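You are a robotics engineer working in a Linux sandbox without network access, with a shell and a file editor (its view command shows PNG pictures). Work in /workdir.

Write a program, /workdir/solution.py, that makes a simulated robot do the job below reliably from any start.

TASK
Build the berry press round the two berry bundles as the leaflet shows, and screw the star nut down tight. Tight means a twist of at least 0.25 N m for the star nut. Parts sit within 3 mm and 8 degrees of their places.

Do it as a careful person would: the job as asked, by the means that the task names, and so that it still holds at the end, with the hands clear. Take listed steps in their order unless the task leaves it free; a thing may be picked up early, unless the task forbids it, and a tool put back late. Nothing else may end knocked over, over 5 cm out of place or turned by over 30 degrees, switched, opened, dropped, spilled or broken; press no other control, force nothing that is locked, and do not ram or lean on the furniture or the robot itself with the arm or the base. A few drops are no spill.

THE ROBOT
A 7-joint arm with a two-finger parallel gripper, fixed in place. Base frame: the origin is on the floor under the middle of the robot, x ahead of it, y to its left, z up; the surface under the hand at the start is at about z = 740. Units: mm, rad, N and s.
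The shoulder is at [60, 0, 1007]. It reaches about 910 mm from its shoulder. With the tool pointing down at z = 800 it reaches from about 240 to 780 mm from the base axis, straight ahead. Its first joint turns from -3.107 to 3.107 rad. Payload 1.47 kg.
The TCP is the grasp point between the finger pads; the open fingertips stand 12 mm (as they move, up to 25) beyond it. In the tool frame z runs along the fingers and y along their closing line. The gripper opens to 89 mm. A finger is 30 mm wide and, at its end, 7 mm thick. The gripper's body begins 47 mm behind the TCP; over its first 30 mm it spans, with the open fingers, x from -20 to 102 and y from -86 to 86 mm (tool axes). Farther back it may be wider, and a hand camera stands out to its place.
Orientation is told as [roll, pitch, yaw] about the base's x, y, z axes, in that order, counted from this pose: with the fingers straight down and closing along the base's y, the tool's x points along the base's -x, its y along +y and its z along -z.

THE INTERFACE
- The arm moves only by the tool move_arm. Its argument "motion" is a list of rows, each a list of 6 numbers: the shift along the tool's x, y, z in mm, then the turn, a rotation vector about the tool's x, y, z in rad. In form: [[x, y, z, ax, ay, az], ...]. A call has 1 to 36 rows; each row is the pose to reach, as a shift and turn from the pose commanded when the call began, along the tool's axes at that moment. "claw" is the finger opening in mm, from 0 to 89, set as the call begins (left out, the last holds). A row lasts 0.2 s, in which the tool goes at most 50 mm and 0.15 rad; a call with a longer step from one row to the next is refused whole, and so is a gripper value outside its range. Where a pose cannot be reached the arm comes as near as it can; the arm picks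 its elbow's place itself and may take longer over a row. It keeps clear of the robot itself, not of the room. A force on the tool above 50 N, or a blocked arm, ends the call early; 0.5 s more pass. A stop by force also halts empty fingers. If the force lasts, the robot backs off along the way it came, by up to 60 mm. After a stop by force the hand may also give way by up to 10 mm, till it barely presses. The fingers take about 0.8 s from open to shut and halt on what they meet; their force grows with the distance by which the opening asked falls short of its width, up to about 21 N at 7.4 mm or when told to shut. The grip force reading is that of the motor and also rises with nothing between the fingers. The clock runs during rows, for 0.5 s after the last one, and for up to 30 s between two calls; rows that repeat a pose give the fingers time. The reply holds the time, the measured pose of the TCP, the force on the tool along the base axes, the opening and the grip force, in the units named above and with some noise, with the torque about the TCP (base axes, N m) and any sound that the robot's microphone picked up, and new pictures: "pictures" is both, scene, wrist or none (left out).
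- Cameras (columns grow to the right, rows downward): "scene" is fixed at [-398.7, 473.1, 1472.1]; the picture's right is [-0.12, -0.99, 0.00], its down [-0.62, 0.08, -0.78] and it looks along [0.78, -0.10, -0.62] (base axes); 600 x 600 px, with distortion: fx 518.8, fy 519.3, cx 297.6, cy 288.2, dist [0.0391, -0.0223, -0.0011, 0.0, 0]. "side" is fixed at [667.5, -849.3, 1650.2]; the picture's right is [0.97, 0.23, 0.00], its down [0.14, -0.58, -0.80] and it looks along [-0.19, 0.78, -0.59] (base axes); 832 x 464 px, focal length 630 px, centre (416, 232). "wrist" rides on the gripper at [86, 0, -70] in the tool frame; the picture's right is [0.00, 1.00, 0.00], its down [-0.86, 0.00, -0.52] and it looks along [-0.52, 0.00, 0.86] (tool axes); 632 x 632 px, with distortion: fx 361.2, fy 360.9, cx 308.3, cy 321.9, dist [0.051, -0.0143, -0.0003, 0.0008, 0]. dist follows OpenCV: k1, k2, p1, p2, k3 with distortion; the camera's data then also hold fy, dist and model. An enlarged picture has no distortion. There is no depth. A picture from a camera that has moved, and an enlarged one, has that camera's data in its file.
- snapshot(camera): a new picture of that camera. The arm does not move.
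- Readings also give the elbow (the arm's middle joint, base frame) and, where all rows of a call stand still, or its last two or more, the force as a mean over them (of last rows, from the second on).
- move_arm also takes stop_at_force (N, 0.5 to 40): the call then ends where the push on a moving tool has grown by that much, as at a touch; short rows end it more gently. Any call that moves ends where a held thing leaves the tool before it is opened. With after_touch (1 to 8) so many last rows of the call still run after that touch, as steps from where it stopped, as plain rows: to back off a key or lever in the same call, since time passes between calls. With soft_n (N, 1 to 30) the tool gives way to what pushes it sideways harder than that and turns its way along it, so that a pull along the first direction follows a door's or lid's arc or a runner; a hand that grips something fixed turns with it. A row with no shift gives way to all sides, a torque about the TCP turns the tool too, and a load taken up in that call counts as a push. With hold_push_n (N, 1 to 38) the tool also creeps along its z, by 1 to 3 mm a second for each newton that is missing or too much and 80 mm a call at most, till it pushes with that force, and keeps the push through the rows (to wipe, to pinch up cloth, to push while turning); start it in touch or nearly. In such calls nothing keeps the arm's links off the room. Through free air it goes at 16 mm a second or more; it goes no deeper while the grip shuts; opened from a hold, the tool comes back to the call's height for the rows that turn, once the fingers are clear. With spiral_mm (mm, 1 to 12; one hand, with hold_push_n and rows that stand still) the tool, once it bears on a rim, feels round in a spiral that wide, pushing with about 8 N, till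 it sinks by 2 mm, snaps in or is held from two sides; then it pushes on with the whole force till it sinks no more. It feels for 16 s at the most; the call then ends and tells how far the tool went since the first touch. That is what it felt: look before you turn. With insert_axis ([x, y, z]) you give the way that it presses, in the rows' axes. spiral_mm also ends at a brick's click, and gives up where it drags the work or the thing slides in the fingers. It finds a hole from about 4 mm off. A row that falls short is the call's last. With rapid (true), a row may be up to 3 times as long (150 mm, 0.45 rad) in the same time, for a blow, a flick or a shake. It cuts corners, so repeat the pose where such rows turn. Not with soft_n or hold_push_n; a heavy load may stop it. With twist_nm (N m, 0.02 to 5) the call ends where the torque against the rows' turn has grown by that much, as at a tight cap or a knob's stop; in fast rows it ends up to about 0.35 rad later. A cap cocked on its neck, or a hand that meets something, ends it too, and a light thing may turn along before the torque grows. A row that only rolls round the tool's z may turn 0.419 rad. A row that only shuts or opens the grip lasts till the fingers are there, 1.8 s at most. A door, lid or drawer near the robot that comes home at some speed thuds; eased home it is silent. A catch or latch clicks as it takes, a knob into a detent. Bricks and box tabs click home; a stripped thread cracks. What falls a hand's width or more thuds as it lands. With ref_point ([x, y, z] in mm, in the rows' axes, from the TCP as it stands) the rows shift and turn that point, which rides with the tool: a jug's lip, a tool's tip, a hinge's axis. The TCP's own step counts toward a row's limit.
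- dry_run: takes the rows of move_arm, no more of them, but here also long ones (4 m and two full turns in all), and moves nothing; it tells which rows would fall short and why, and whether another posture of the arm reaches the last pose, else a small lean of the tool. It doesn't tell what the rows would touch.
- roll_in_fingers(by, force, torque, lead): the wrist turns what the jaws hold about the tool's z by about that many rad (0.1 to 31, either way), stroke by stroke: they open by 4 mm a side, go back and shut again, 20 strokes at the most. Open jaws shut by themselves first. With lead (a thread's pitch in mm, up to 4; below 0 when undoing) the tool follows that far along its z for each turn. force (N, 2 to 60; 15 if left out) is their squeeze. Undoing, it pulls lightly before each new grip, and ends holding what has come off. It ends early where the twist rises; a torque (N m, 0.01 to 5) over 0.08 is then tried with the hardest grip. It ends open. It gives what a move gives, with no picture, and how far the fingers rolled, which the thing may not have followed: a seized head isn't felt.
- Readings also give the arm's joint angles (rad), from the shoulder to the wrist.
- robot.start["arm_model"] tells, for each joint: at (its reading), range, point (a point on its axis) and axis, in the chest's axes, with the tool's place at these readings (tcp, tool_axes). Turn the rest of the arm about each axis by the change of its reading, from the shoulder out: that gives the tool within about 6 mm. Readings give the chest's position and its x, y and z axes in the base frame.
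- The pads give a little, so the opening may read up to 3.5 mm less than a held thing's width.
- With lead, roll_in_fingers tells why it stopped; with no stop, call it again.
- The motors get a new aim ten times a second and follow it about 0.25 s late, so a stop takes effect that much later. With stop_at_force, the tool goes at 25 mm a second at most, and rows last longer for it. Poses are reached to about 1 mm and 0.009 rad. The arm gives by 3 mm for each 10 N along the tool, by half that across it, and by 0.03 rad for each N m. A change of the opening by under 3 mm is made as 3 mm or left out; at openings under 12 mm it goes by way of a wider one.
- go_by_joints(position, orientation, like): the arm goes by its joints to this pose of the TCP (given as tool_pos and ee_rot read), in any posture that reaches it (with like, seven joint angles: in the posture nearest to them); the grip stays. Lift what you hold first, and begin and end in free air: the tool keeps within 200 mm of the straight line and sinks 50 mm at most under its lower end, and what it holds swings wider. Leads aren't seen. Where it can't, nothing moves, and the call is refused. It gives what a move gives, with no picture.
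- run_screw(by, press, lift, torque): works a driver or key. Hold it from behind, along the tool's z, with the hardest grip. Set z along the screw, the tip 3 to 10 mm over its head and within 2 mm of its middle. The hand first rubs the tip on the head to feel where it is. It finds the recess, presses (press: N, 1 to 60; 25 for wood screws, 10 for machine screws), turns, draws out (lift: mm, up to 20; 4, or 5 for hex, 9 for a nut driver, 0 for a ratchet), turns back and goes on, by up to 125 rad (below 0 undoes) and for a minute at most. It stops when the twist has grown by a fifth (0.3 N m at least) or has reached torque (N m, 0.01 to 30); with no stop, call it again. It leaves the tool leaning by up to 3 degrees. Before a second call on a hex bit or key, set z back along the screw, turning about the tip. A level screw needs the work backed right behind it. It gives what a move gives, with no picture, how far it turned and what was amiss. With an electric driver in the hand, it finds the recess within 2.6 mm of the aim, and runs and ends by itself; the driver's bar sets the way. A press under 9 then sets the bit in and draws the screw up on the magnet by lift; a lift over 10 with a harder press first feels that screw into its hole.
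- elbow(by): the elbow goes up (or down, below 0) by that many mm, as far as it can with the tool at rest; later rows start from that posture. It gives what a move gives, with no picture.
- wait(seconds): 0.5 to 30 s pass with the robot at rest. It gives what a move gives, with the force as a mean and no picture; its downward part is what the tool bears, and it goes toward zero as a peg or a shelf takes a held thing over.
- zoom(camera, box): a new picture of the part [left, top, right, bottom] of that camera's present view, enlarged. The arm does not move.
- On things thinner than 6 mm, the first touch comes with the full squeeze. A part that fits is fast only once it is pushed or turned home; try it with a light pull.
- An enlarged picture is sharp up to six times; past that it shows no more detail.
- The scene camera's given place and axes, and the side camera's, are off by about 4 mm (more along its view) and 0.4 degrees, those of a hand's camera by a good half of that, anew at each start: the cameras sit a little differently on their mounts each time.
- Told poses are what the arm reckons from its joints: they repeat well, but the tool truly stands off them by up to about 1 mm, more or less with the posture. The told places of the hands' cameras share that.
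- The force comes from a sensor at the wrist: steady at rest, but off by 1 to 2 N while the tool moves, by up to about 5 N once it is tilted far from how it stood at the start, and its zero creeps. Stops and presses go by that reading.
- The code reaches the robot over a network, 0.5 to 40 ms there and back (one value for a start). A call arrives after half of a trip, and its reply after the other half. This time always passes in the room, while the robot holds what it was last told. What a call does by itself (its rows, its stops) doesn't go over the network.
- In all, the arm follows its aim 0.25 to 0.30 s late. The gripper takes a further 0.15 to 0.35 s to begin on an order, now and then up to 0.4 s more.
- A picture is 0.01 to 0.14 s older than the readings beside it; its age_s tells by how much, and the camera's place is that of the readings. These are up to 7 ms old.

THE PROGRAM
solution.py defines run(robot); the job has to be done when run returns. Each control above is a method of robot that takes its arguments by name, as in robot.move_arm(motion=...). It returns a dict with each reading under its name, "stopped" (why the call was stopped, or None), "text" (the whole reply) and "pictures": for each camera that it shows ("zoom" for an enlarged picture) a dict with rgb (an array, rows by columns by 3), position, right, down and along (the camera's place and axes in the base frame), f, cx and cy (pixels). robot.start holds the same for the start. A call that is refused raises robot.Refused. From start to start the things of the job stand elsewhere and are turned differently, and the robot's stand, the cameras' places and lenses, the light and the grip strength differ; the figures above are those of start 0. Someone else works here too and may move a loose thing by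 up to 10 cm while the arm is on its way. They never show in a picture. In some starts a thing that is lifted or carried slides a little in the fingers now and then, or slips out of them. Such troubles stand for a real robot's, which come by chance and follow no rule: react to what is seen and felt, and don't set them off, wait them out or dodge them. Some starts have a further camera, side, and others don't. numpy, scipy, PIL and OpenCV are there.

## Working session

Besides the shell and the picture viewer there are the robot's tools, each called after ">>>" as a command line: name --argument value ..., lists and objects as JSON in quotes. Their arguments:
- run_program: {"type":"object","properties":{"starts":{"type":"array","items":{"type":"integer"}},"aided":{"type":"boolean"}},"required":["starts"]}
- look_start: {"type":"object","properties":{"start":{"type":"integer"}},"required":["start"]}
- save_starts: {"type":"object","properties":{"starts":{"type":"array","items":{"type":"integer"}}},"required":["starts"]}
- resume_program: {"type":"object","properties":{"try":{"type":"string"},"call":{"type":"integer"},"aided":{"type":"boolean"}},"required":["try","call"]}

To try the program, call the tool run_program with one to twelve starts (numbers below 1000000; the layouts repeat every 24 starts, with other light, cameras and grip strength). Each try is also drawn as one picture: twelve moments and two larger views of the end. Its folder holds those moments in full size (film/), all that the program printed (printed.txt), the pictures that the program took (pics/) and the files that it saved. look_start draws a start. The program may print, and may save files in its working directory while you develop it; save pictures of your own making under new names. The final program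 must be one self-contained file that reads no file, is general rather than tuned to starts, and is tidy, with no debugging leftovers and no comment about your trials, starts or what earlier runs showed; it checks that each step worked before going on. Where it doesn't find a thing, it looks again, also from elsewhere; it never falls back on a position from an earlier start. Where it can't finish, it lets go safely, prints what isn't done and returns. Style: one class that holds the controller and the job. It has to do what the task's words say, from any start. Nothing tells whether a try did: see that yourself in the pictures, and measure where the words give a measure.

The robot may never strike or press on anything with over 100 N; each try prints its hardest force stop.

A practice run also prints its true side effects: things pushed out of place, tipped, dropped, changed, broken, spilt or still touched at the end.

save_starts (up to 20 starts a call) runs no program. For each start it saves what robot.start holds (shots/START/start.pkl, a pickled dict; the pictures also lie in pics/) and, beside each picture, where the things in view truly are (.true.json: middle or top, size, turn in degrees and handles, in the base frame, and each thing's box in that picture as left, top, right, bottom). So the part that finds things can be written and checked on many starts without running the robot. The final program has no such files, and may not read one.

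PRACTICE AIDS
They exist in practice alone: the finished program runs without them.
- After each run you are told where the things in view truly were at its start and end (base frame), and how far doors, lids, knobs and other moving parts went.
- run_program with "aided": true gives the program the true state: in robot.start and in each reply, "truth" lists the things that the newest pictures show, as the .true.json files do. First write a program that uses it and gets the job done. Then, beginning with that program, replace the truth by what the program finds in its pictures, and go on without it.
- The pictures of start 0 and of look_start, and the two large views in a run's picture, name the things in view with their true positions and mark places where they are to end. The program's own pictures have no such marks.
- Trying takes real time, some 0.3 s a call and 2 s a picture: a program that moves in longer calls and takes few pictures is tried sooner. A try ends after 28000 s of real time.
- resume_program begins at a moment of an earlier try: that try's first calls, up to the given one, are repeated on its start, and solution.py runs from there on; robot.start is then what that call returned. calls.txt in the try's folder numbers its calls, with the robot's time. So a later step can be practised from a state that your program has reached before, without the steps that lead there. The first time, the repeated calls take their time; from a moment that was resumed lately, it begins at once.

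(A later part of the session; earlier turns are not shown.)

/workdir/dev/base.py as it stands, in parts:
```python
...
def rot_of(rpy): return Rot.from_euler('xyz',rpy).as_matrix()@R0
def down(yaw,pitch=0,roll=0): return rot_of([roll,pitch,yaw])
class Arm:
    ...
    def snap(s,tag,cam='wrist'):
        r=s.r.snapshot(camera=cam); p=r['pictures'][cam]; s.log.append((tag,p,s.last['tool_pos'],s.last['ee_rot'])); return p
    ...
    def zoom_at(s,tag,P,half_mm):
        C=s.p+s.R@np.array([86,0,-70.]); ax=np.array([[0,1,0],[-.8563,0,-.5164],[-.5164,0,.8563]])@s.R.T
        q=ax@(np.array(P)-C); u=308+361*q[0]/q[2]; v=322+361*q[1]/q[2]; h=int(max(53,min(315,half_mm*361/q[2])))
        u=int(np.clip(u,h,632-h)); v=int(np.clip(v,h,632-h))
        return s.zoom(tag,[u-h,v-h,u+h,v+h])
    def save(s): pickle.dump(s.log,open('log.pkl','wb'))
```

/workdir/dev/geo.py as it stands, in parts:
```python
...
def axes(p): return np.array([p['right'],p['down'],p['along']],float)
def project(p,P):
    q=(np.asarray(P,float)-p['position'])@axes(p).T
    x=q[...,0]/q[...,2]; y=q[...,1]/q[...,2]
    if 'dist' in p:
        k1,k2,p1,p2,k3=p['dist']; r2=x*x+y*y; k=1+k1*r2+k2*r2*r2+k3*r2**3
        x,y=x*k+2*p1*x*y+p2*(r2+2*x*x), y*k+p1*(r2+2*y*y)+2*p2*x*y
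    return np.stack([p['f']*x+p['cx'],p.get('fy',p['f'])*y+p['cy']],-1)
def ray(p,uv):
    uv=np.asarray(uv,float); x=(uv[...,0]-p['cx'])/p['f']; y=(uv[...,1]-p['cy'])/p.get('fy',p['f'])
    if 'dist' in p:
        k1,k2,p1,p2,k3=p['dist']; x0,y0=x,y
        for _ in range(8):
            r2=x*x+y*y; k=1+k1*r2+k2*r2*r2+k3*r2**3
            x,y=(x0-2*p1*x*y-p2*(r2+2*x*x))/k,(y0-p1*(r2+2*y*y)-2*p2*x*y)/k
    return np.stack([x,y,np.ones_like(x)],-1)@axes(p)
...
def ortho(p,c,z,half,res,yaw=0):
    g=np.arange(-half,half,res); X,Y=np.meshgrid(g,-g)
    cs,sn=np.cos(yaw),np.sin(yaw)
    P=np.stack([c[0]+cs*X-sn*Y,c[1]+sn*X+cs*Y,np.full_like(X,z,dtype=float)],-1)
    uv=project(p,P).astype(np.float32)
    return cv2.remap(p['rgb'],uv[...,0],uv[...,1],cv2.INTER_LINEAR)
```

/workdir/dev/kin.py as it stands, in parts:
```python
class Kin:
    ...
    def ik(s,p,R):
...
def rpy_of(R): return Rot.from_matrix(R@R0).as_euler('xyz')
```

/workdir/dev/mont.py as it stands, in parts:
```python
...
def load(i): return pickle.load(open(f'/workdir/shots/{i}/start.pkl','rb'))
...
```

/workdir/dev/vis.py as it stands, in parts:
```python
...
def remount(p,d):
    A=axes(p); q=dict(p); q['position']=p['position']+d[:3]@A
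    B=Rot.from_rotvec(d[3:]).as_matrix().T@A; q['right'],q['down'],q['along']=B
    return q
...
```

View /workdir/dev/t.png

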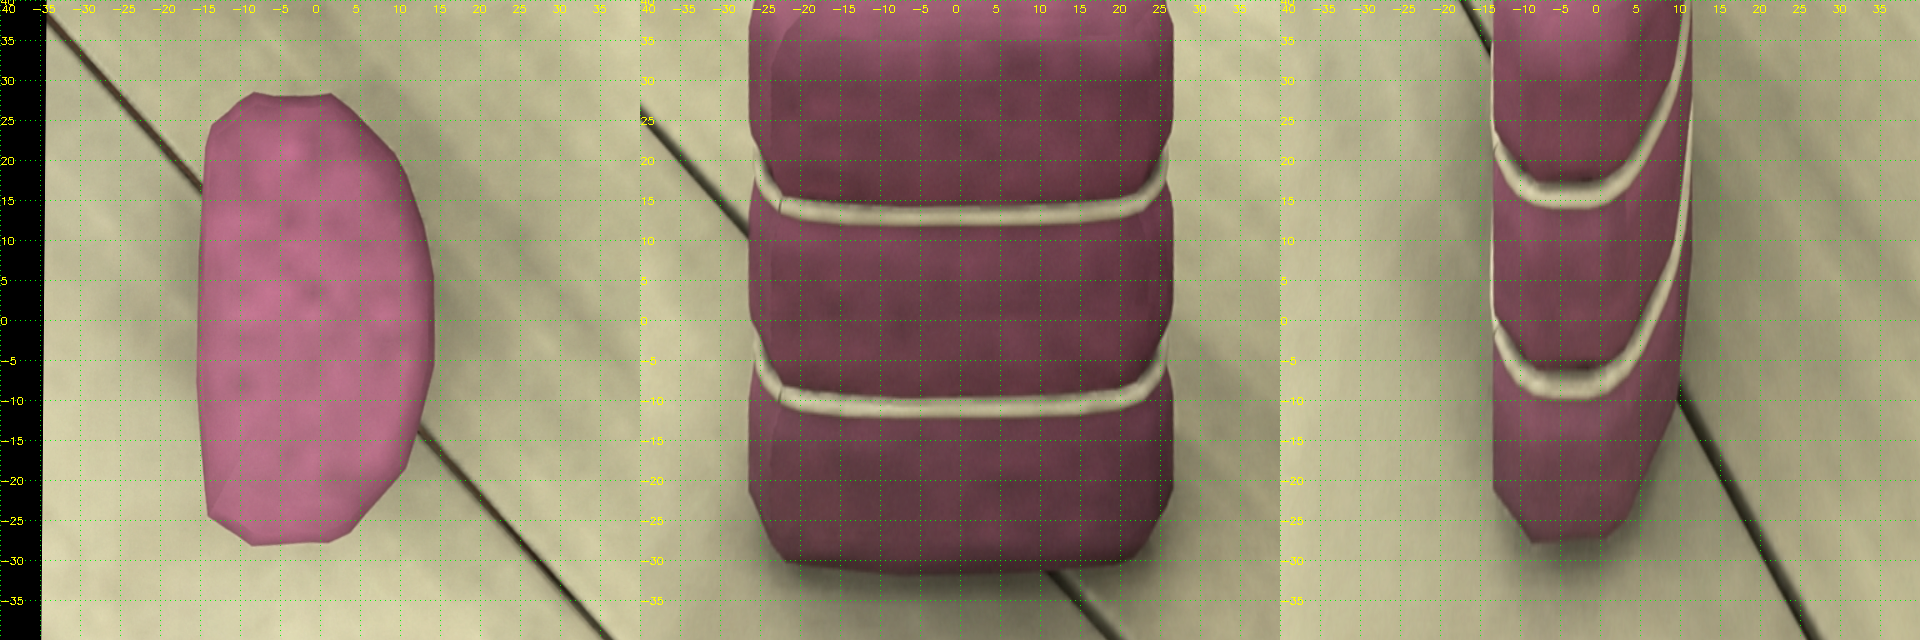

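```bash
cd /workdir
cat > dev/c1.py <<'E'
import sys; sys.path.insert(0,'dev')
from vis import *
import json
np.set_printoptions(suppress=True,linewidth=200,precision=2)
def find_base(p):
    im=cv2.GaussianBlur(p['rgb'].astype(np.float32),(0,0),1.0)+4
    red=np.log(im[...,0]/im[...,1]); bl=np.log(im[...,2]/im[...,1])
    m=((red>0.75)&(bl<0.2)&(bl>-0.35)).astype(np.uint8)
    g=np.arange(-900,900,4.); X,Y=np.meshgrid(g,g); P=np.stack([X+60,Y,X*0+770],-1)
    uv=project(p,P).astype(np.float32); top=cv2.remap(m.astype(np.float32),uv[...,0],uv[...,1],1)*((P-p['position'])@p['along']>100)
    k=np.hypot(*np.mgrid[-32:33,-32:33])*4; K=np.where(k<87,1.,np.where(k<125,-.5,0))/(k<87).sum()
    s=cv2.filter2D(top,-1,K); i=np.unravel_index(s.argmax(),s.shape)
    return P[i][:2],s.max()
if __name__=='__main__':
  for i in range(40):
    s=pickle.load(open(f'shots/{i}/start.pkl','rb')); c,q=find_base(s['pictures']['scene']); c2,q2=find_base(s['pictures']['side'])
    print(i,c,round(q,2),c2,round(q2,2),round(np.hypot(c[0]-60,c[1])),round(np.degrees(np.arctan2(c[1],c[0]-60))))
E
python3 dev/c1.py
```

```text
0 [424. 380.] 0.43 [444. 372.] 0.4 526 46
1 [512. 380.] 0.4 [512. 352.] 0.37 591 40
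2 [516. 308.] 0.81 [520. 300.] 0.88 550 34
3 [508. 308.] 0.85 [524. 300.] 0.88 544 35
4 [436. 392.] 0.84 [448. 368.] 0.89 543 46
5 [620. 268.] 0.85 [620. 268.] 0.9 621 26
6 [556. 260.] 0.35 [552. 268.] 0.17 560 28
7 [472. 316.] 0.51 [472. 336.] 0.33 519 37
8 [508. 296.] 0.84 [512. 300.] 0.91 537 33
9 [552. 268.] 0.92 [548. 268.] 0.89 560 29
10 [536. 276.] 0.39 [548. 260.] 0.6 550 30
11 [620. 200.] 0.54 [624. 200.] 0.55 595 20
12 [584. 292.] 0.27 [584. 304.] 0.21 600 29
13 [516. 376.] 0.65 [516. 368.] 0.76 591 40
14 [472. 268.] 0.34 [476. 268.] 0.86 491 33
15 [616. -48.] 0.78 [632. -52.] 0.89 558 -5
16 [516. 300.] 0.71 [516. 304.] 0.82 546 33
17 [588. 364.] 0.76 [584. 376.] 0.55 641 35
18 [452. 356.] 0.79 [436. 368.] 0.39 530 42
19 [512. 296.] 0.9 [524. 304.] 0.81 540 33
20 [492. 388.] 0.69 [480. 404.] 0.72 581 42
21 [412. 336.] 0.9 [408. 344.] 0.9 487 44
22 [520. 300.] 0.91 [512. 292.] 0.88 549 33
23 [540. 268.] 0.28 [544. 272.] 0.34 550 29
24 [444. 376.] 0.32 [444. 368.] 0.18 537 44
25 [512. 380.] 0.69 [504. 372.] 0.74 591 40
26 [508. 304.] 0.24 [512. 308.] 0.14 541 34
27 [516. 300.] 0.87 [516. 316.] 0.44 546 33
28 [440. 360.] 0.91 [452. 368.] 0.81 523 43
29 [620. 276.] 0.85 [616. 256.] 0.91 624 26
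30 [548. 264.] 0.36 [536. 260.] 0.26 555 28
31 [468. 348.] 0.53 [476. 324.] 0.36 536 40
32 [512. 300.] 0.87 [516. 296.] 0.91 542 34
33 [540. 268.] 0.34 [548. 236.] 0.13 550 29
34 [544. 280.] 0.81 [552. 260.] 0.83 559 30
35 [608. 180.] 0.39 [600. 184.] 0.35 577 18
36 [580. 312.] 0.85 [588. 292.] 0.47 606 31
37 [520. 392.] 0.42 [512. 372.] 0.79 604 40
38 [472. 264.] 0.44 [480. 276.] 0.56 489 33
39 [632. -48.] 0.34 [628. -44.] 0.23 574 -5
```

```bash
cd /workdir; cat > dev/e1.py <<'E'
def run(robot):
    a=Arm(robot); K=Kin(robot.start)
    def jump(p,R):
        q,e=K.ik(np.array(p,float),R)
        try: a.last=robot.go_by_joints(position=[float(v) for v in p],orientation=[float(v) for v in rpy_of(R)],like=[float(v) for v in q])
        except robot.Refused as ex: print('REFUSED',ex,q.round(2),e); return False
        a.p=np.array(p,float); a.R=R
        return True
    c,_=find_base(robot.start['pictures']['scene']); az=np.arctan2(c[1],c[0]-60)
    def cam(C,yaw,pitch):
        R=down(yaw,pitch); return jump(np.array(C,float)-R@[86,0,-70],R)
    for da in (-.6,.6,0):
        b=az+da
        if cam([60+600*np.cos(b),600*np.sin(b),1300],b-np.pi,0.5425): a.snap('survey')
    B=np.r_[c,790]
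    for dy,back,h,pitch in ((-np.pi,20,1060,0.4),(-1.3,170,1020,0),(-0.2,120,1050,0),(-5,170,1020,0),(-np.pi,120,1050,0)):
        y=az+dy; f=np.array([np.cos(y),np.sin(y),0]); C=B-f*back; C[2]=h
        if cam(C,y,pitch): a.zoom_at('cal',B+[0,0,20],125)
    a.save()
E
(cat dev/base.py dev/kin.py; sed -n '2,200p' dev/geo.py; sed -n '/^def find_base/,/return P/p' dev/c1.py; cat dev/e1.py) > solution.py
```

```text
(no output)
```

>>> run_program --starts '[0,2,5,7,9,15]' --aided true

```text
start 0: the program ran to its end; ended at 22 s after 16 calls; force stops 0; side effects: none; picture: runs/009_start0/film.png
truly, at the start (base frame, mm): berry bundle middle [391.0, 761.0, 776.0], turned 166.0 degrees; berry bundle middle [95.0, 619.0, 776.0], turned -177.0 degrees; oak stave middle [129.0, 537.0, 798.0], turned -61.0 degrees; oak stave middle [151.0, 499.0, 798.0], turned -61.0 degrees; oak stave middle [172.0, 460.0, 798.0], turned -61.0 degrees; oak stave middle [193.0, 421.0, 798.0], turned -61.0 degrees; oak stave middle [214.0, 383.0, 798.0], turned -61.0 degrees; oak stave middle [491.0, 196.0, 798.0], turned -49.0 degrees; oak stave middle [519.0, 162.0, 798.0], turned -49.0 degrees; oak stave middle [548.0, 129.0, 798.0], turned -49.0 degrees; oak stave middle [577.0, 96.0, 798.0], turned -49.0 degrees; oak stave middle [606.0, 63.0, 798.0], turned -49.0 degrees; black hoop middle [412.0, 558.0, 747.0], turned -41.0 degrees; rimmed top hoop middle [734.0, 162.0, 748.0], turned 175.0 degrees; pressing plate middle [710.0, -74.0, 760.0], turned 98.0 degrees; pressing block middle [372.0, 250.0, 751.0], turned 55.0 degrees
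truly, at the end (base frame, mm): berry bundle middle [391.0, 761.0, 776.0], turned 166.0 degrees; berry bundle middle [95.0, 619.0, 776.0], turned -177.0 degrees; oak stave middle [129.0, 537.0, 798.0], turned -61.0 degrees; oak stave middle [151.0, 499.0, 798.0], turned -61.0 degrees; oak stave middle [172.0, 460.0, 798.0], turned -61.0 degrees; oak stave middle [193.0, 421.0, 798.0], turned -61.0 degrees; oak stave middle [214.0, 383.0, 798.0], turned -61.0 degrees; oak stave middle [491.0, 196.0, 798.0], turned -49.0 degrees; oak stave middle [519.0, 162.0, 798.0], turned -49.0 degrees; oak stave middle [548.0, 129.0, 798.0], turned -49.0 degrees; oak stave middle [577.0, 96.0, 798.0], turned -49.0 degrees; oak stave middle [606.0, 63.0, 798.0], turned -49.0 degrees; black hoop middle [412.0, 558.0, 747.0], turned -41.0 degrees; rimmed top hoop middle [734.0, 162.0, 748.0], turned 175.0 degrees; pressing plate middle [710.0, -74.0, 760.0], turned 98.0 degrees; pressing block middle [372.0, 250.0, 751.0], turned 55.0 degrees

start 2: the program ran to its end; ended at 23 s after 16 calls; force stops 0; side effects: none; picture: runs/009_start2/film.png
truly, at the start (base frame, mm): berry bundle middle [408.0, 277.0, 776.0], turned -170.0 degrees; berry bundle middle [335.0, 370.0, 776.0], turned 57.0 degrees; oak stave middle [152.0, 540.0, 798.0], turned -54.0 degrees; oak stave middle [178.0, 504.0, 798.0], turned -54.0 degrees; oak stave middle [204.0, 469.0, 798.0], turned -54.0 degrees; oak stave middle [230.0, 433.0, 798.0], turned -54.0 degrees; oak stave middle [256.0, 397.0, 798.0], turned -54.0 degrees; oak stave middle [563.0, 121.0, 798.0], turned -71.0 degrees; oak stave middle [577.0, 80.0, 798.0], turned -71.0 degrees; oak stave middle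 [592.0, 38.0, 798.0], turned -71.0 degrees; oak stave middle [606.0, -3.0, 798.0], turned -71.0 degrees; oak stave middle [620.0, -45.0, 798.0], turned -71.0 degrees; black hoop middle [431.0, 477.0, 747.0], turned 35.0 degrees; rimmed top hoop middle [736.0, 214.0, 748.0], turned 43.0 degrees; pressing plate middle [868.0, 128.0, 760.0], turned 79.0 degrees; pressing block middle [464.0, 170.0, 751.0], turned 95.0 degrees
truly, at the end (base frame, mm): berry bundle middle [408.0, 277.0, 776.0], turned -170.0 degrees; berry bundle middle [335.0, 370.0, 776.0], turned 57.0 degrees; oak stave middle [152.0, 540.0, 798.0], turned -54.0 degrees; oak stave middle [178.0, 504.0, 798.0], turned -54.0 degrees; oak stave middle [204.0, 469.0, 798.0], turned -54.0 degrees; oak stave middle [230.0, 433.0, 798.0], turned -54.0 degrees; oak stave middle [256.0, 397.0, 798.0], turned -54.0 degrees; oak stave middle [563.0, 121.0, 798.0], turned -71.0 degrees; oak stave middle [577.0, 80.0, 798.0], turned -71.0 degrees; oak stave middle [592.0, 38.0, 798.0], turned -71.0 degrees; oak stave middle [606.0, -3.0, 798.0], turned -71.0 degrees; oak stave middle [620.0, -45.0, 798.0], turned -71.0 degrees; black hoop middle [431.0, 477.0, 747.0], turned 35.0 degrees; rimmed top hoop middle [736.0, 214.0, 748.0], turned 43.0 degrees; pressing plate middle [868.0, 128.0, 760.0], turned 79.0 degrees; pressing block middle [464.0, 170.0, 751.0], turned 95.0 degrees

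start 5: the program ran to its end; ended at 25 s after 16 calls; force stops 0; side effects: none; picture: runs/009_start5/film.png
truly, at the start (base frame, mm): berry bundle middle [574.0, 412.0, 776.0], turned 115.0 degrees; berry bundle middle [204.0, 505.0, 776.0], turned 178.0 degrees; oak stave middle [309.0, 413.0, 798.0], turned -39.0 degrees; oak stave middle [343.0, 385.0, 798.0], turned -39.0 degrees; oak stave middle [377.0, 357.0, 798.0], turned -39.0 degrees; oak stave middle [412.0, 330.0, 798.0], turned -39.0 degrees; oak stave middle [446.0, 302.0, 798.0], turned -39.0 degrees; oak stave middle [742.0, 33.0, 798.0], turned -65.0 degrees; oak stave middle [761.0, -7.0, 798.0], turned -65.0 degrees; oak stave middle [780.0, -47.0, 798.0], turned -65.0 degrees; oak stave middle [798.0, -87.0, 798.0], turned -65.0 degrees; oak stave middle [817.0, -126.0, 798.0], turned -65.0 degrees; black hoop middle [385.0, 622.0, 747.0], turned -129.0 degrees; rimmed top hoop middle [885.0, 97.0, 748.0], turned 54.0 degrees; pressing plate middle [718.0, 157.0, 760.0], turned 138.0 degrees; pressing block middle [536.0, 356.0, 751.0], turned 136.0 degrees
truly, at the end (base frame, mm): berry bundle middle [574.0, 412.0, 776.0], turned 115.0 degrees; berry bundle middle [204.0, 505.0, 776.0], turned 178.0 degrees; oak stave middle [309.0, 413.0, 798.0], turned -39.0 degrees; oak stave middle [343.0, 385.0, 798.0], turned -39.0 degrees; oak stave middle [377.0, 357.0, 798.0], turned -39.0 degrees; oak stave middle [412.0, 330.0, 798.0], turned -39.0 degrees; oak stave middle [446.0, 302.0, 798.0], turned -39.0 degrees; oak stave middle [742.0, 33.0, 798.0], turned -65.0 degrees; oak stave middle [761.0, -7.0, 798.0], turned -65.0 degrees; oak stave middle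 [780.0, -47.0, 798.0], turned -65.0 degrees; oak stave middle [798.0, -87.0, 798.0], turned -65.0 degrees; oak stave middle [817.0, -126.0, 798.0], turned -65.0 degrees; black hoop middle [385.0, 622.0, 747.0], turned -129.0 degrees; rimmed top hoop middle [885.0, 97.0, 748.0], turned 54.0 degrees; pressing plate middle [718.0, 157.0, 760.0], turned 138.0 degrees; pressing block middle [536.0, 356.0, 751.0], turned 136.0 degrees

start 7: the program ran to its end; ended at 24 s after 16 calls; force stops 0; side effects: none; picture: runs/009_start7/film.png
truly, at the start (base frame, mm): berry bundle middle [183.0, 357.0, 776.0], turned -4.0 degrees; berry bundle middle [558.0, 474.0, 776.0], turned 67.0 degrees; oak stave middle [131.0, 536.0, 798.0], turned -36.0 degrees; oak stave middle [167.0, 511.0, 798.0], turned -36.0 degrees; oak stave middle [203.0, 485.0, 798.0], turned -36.0 degrees; oak stave middle [238.0, 459.0, 798.0], turned -36.0 degrees; oak stave middle [274.0, 434.0, 798.0], turned -36.0 degrees; oak stave middle [433.0, 135.0, 798.0], turned -27.0 degrees; oak stave middle [473.0, 115.0, 798.0], turned -27.0 degrees; oak stave middle [512.0, 95.0, 798.0], turned -27.0 degrees; oak stave middle [551.0, 75.0, 798.0], turned -27.0 degrees; oak stave middle [590.0, 55.0, 798.0], turned -27.0 degrees; black hoop middle [426.0, 564.0, 747.0], turned 143.0 degrees; rimmed top hoop middle [639.0, 251.0, 748.0], turned -7.0 degrees; pressing plate middle [715.0, 14.0, 760.0], turned -107.0 degrees; pressing block middle [113.0, 441.0, 751.0], turned -67.0 degrees
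truly, at the end (base frame, mm): berry bundle middle [183.0, 357.0, 776.0], turned -4.0 degrees; berry bundle middle [558.0, 474.0, 776.0], turned 67.0 degrees; oak stave middle [131.0, 536.0, 798.0], turned -36.0 degrees; oak stave middle [167.0, 511.0, 798.0], turned -36.0 degrees; oak stave middle [203.0, 485.0, 798.0], turned -36.0 degrees; oak stave middle [238.0, 459.0, 798.0], turned -36.0 degrees; oak stave middle [274.0, 434.0, 798.0], turned -36.0 degrees; oak stave middle [433.0, 135.0, 798.0], turned -27.0 degrees; oak stave middle [473.0, 115.0, 798.0], turned -27.0 degrees; oak stave middle [512.0, 95.0, 798.0], turned -27.0 degrees; oak stave middle [551.0, 75.0, 798.0], turned -27.0 degrees; oak stave middle [590.0, 55.0, 798.0], turned -27.0 degrees; black hoop middle [426.0, 564.0, 747.0], turned 143.0 degrees; rimmed top hoop middle [639.0, 251.0, 748.0], turned -7.0 degrees; pressing plate middle [715.0, 14.0, 760.0], turned -107.0 degrees; pressing block middle [113.0, 441.0, 751.0], turned -67.0 degrees

start 9: the program ran to its end; ended at 24 s after 16 calls; force stops 0; side effects: none; picture: runs/009_start9/film.png
truly, at the start (base frame, mm): berry bundle middle [284.0, 240.0, 776.0], turned -113.0 degrees; berry bundle middle [134.0, 454.0, 776.0], turned -77.0 degrees; oak stave middle [230.0, 430.0, 798.0], turned -51.0 degrees; oak stave middle [258.0, 396.0, 798.0], turned -51.0 degrees; oak stave middle [286.0, 362.0, 798.0], turned -51.0 degrees; oak stave middle [314.0, 328.0, 798.0], turned -51.0 degrees; oak stave middle [342.0, 294.0, 798.0], turned -51.0 degrees; oak stave middle [606.0, 42.0, 798.0], turned -43.0 degrees; oak stave middle [638.0, 12.0, 798.0], turned -43.0 degrees; oak stave middle [670.0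, -18.0, 798.0], turned -43.0 degrees; oak stave middle [703.0, -48.0, 798.0], turned -43.0 degrees; oak stave middle [735.0, -78.0, 798.0], turned -43.0 degrees; black hoop middle [491.0, 461.0, 747.0], turned 38.0 degrees; rimmed top hoop middle [744.0, 111.0, 748.0], turned 36.0 degrees; pressing plate middle [836.0, -35.0, 760.0], turned -79.0 degrees; pressing block middle [465.0, 151.0, 751.0], turned -11.0 degrees
truly, at the end (base frame, mm): berry bundle middle [284.0, 240.0, 776.0], turned -113.0 degrees; berry bundle middle [134.0, 454.0, 776.0], turned -77.0 degrees; oak stave middle [230.0, 430.0, 798.0], turned -51.0 degrees; oak stave middle [258.0, 396.0, 798.0], turned -51.0 degrees; oak stave middle [286.0, 362.0, 798.0], turned -51.0 degrees; oak stave middle [314.0, 328.0, 798.0], turned -51.0 degrees; oak stave middle [342.0, 294.0, 798.0], turned -51.0 degrees; oak stave middle [606.0, 42.0, 798.0], turned -43.0 degrees; oak stave middle [638.0, 12.0, 798.0], turned -43.0 degrees; oak stave middle [670.0, -18.0, 798.0], turned -43.0 degrees; oak stave middle [703.0, -48.0, 798.0], turned -43.0 degrees; oak stave middle [735.0, -78.0, 798.0], turned -43.0 degrees; black hoop middle [491.0, 461.0, 747.0], turned 38.0 degrees; rimmed top hoop middle [744.0, 111.0, 748.0], turned 36.0 degrees; pressing plate middle [836.0, -35.0, 760.0], turned -79.0 degrees; pressing block middle [465.0, 151.0, 751.0], turned -11.0 degrees

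start 15: the program ran to its end; ended at 23 s after 16 calls; force stops 0; side effects: none; picture: runs/009_start15/film.png
truly, at the start (base frame, mm): berry bundle middle [713.0, 18.0, 776.0], turned 59.0 degrees; berry bundle middle [679.0, 367.0, 776.0], turned 1.0 degrees; oak stave middle [486.0, 339.0, 798.0], turned -105.0 degrees; oak stave middle [475.0, 297.0, 798.0], turned -105.0 degrees; oak stave middle [463.0, 254.0, 798.0], turned -105.0 degrees; oak stave middle [452.0, 212.0, 798.0], turned -105.0 degrees; oak stave middle [440.0, 169.0, 798.0], turned -105.0 degrees; oak stave middle [516.0, -247.0, 798.0], turned -91.0 degrees; oak stave middle [515.0, -291.0, 798.0], turned -91.0 degrees; oak stave middle [514.0, -335.0, 798.0], turned -91.0 degrees; oak stave middle [513.0, -379.0, 798.0], turned -91.0 degrees; oak stave middle [512.0, -423.0, 798.0], turned -91.0 degrees; black hoop middle [658.0, 152.0, 747.0], turned -176.0 degrees; rimmed top hoop middle [674.0, -201.0, 748.0], turned -151.0 degrees; pressing plate middle [634.0, -450.0, 760.0], turned -165.0 degrees; pressing block middle [479.0, 65.0, 751.0], turned 119.0 degrees
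truly, at the end (base frame, mm): berry bundle middle [713.0, 18.0, 776.0], turned 59.0 degrees; berry bundle middle [679.0, 367.0, 776.0], turned 1.0 degrees; oak stave middle [486.0, 339.0, 798.0], turned -105.0 degrees; oak stave middle [475.0, 297.0, 798.0], turned -105.0 degrees; oak stave middle [463.0, 254.0, 798.0], turned -105.0 degrees; oak stave middle [452.0, 212.0, 798.0], turned -105.0 degrees; oak stave middle [440.0, 169.0, 798.0], turned -105.0 degrees; oak stave middle [516.0, -247.0, 798.0], turned -91.0 degrees; oak stave middle [515.0, -291.0, 798.0], turned -91.0 degrees; oak stave middle [514.0, -335.0, 798.0], turned -91.0 degrees; oak stave middle [513.0, -379.0, 798.0], turned -91.0 degrees; oak stave middle [512.0, -423.0, 798.0], turned -91.0 degrees; black hoop middle [658.0, 152.0, 747.0], turned -176.0 degrees; rimmed top hoop middle [674.0, -201.0, 748.0], turned -151.0 degrees; pressing plate middle [634.0, -450.0, 760.0], turned -165.0 degrees; pressing block middle [479.0, 65.0, 751.0], turned 119.0 degrees
```

```bash
cd /workdir; ls runs; python3 - <<'E'
import pickle,cv2,numpy as np,glob
rows=[]
for d in sorted(glob.glob('runs/0*_start*'))[-6:]:
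    L=pickle.load(open(d+'/log.pkl','rb')); rows.append(np.hstack([L[i][1]['rgb'][:,:,::-1] for i in range(3)]))
cv2.imwrite('dev/t.png',np.vstack(rows[:3]));cv2.imwrite('dev/t2.png',np.vstack(rows[3:]))
E
```

```text
003_start0
004_start0
005_start0
006_start0
007_start0
008_start0
009_start0
009_start15
009_start2
009_start5
009_start7
009_start9
```

View /workdir/dev/t.png

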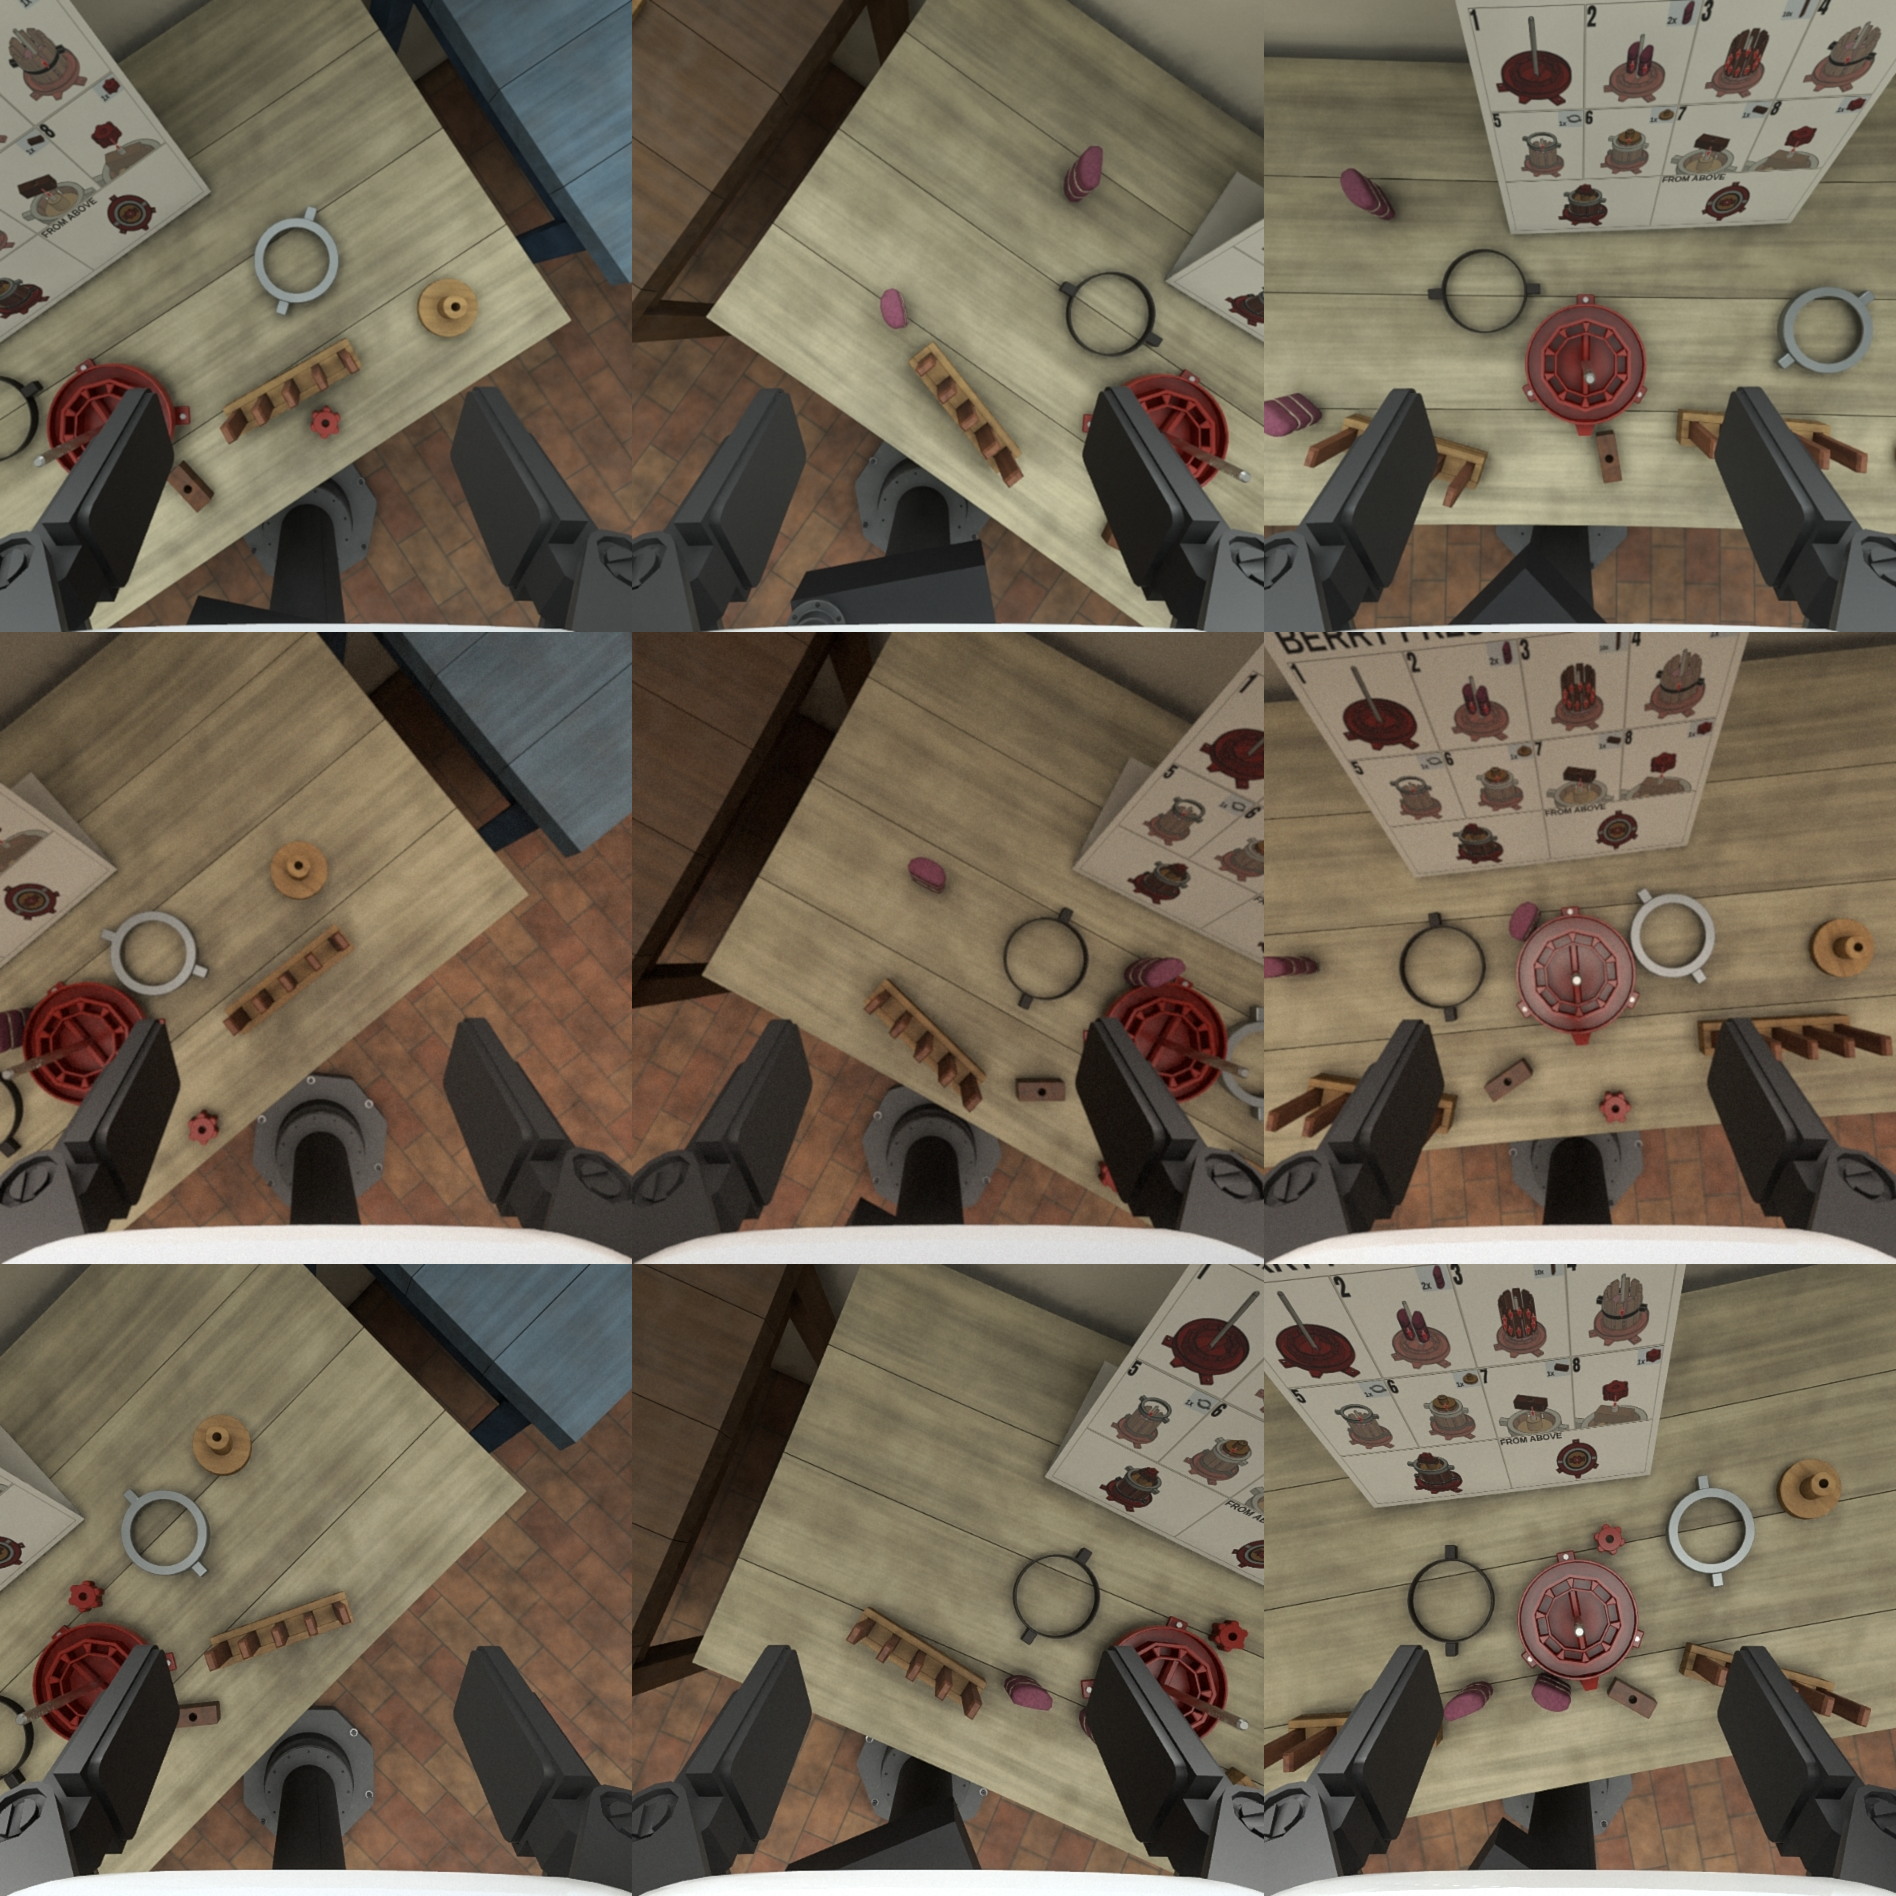

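```bash
cd /workdir
cat > dev/m7.py <<'E'
import sys; sys.path.insert(0,'dev')
from vis import *
from base import rot_of
np.set_printoptions(suppress=True,linewidth=200,precision=2)
s=pickle.load(open('shots/0/start.pkl','rb'))['pictures']
def tri(obs):
    A=np.zeros((3,3)); b=np.zeros(3)
    for p,uv in obs:
        d=ray(p,uv); d/=np.linalg.norm(d); M=np.eye(3)-np.outer(d,d); A+=M; b+=M@p['position']
    return np.linalg.solve(A,b)
P=[tri([(s['scene'],a),(s['side'],b)]) for a,b in (((121,176),(533,80)),((253,118),(668,146)),((190,304),(482,184)),((301,232),(598,264)))]
print(np.array(P),np.linalg.norm(P[0]-P[1]),np.linalg.norm(P[0]-P[2]),P[0]-P[2])
for i in (0,2,5,7,9,15):
    L=pickle.load(open(f'runs/009_start{i}/log.pkl','rb')); t,p,pos,rpy=L[0]; R=rot_of(rpy)
    print(i,len(L),R.T@(p['position']-pos),axes(p)[2]@R,p['f'],p['cx'],p['cy'],p['dist'])
ims=[]
for i in (0,9):
    L=pickle.load(open(f'runs/009_start{i}/log.pkl','rb')); ims.append(np.hstack([cv2.resize(l[1]['rgb'][:,:,::-1],(400,400),interpolation=cv2.INTER_AREA) for l in L[3:]]))
x=pickle.load(open('dev/cal0.pkl','rb')); L=pickle.load(open('runs/009_start0/log.pkl','rb'))
o=[ortho(remount(L[k][1],x[15:21]),x[:2],z,125,.5,x[2])[:,:,::-1] for k,z in ((2,745),(3,745),(3,768),(7,768))]
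cv2.imwrite('dev/t.png',np.vstack(ims+[np.hstack(o)]))
E
python3 dev/m7.py
```

```text
[[ 600.01  707.64 1002.36]
 [ 908.77  427.    997.33]
 [ 500.37  601.75  739.34]
 [ 802.76  323.19  727.2 ]] 417.27286154309587 300.52722369162973 [ 99.64 105.89 263.02]
0 8 [ 85.66  -0.16 -70.12] [-0.52 -0.    0.86] 361.2 308.3 321.9 [ 0.05 -0.01 -0.    0.    0.  ]
2 8 [ 85.41  -0.07 -70.33] [-0.52  0.    0.86] 361.2 308.3 321.9 [ 0.05 -0.01 -0.    0.    0.  ]
5 8 [ 85.29  -0.21 -69.88] [-0.52 -0.    0.86] 361.2 308.3 321.9 [ 0.05 -0.01 -0.    0.    0.  ]
7 8 [ 85.61  -0.23 -70.12] [-0.52  0.    0.86] 361.2 308.3 321.9 [ 0.05 -0.01 -0.    0.    0.  ]
9 8 [ 85.88   0.07 -70.34] [-0.52 -0.    0.86] 361.2 308.3 321.9 [ 0.05 -0.01 -0.    0.    0.  ]
15 8 [ 85.33  -0.15 -70.38] [-0.52 -0.    0.86] 361.2 308.3 321.9 [ 0.05 -0.01 -0.    0.    0.  ]
```

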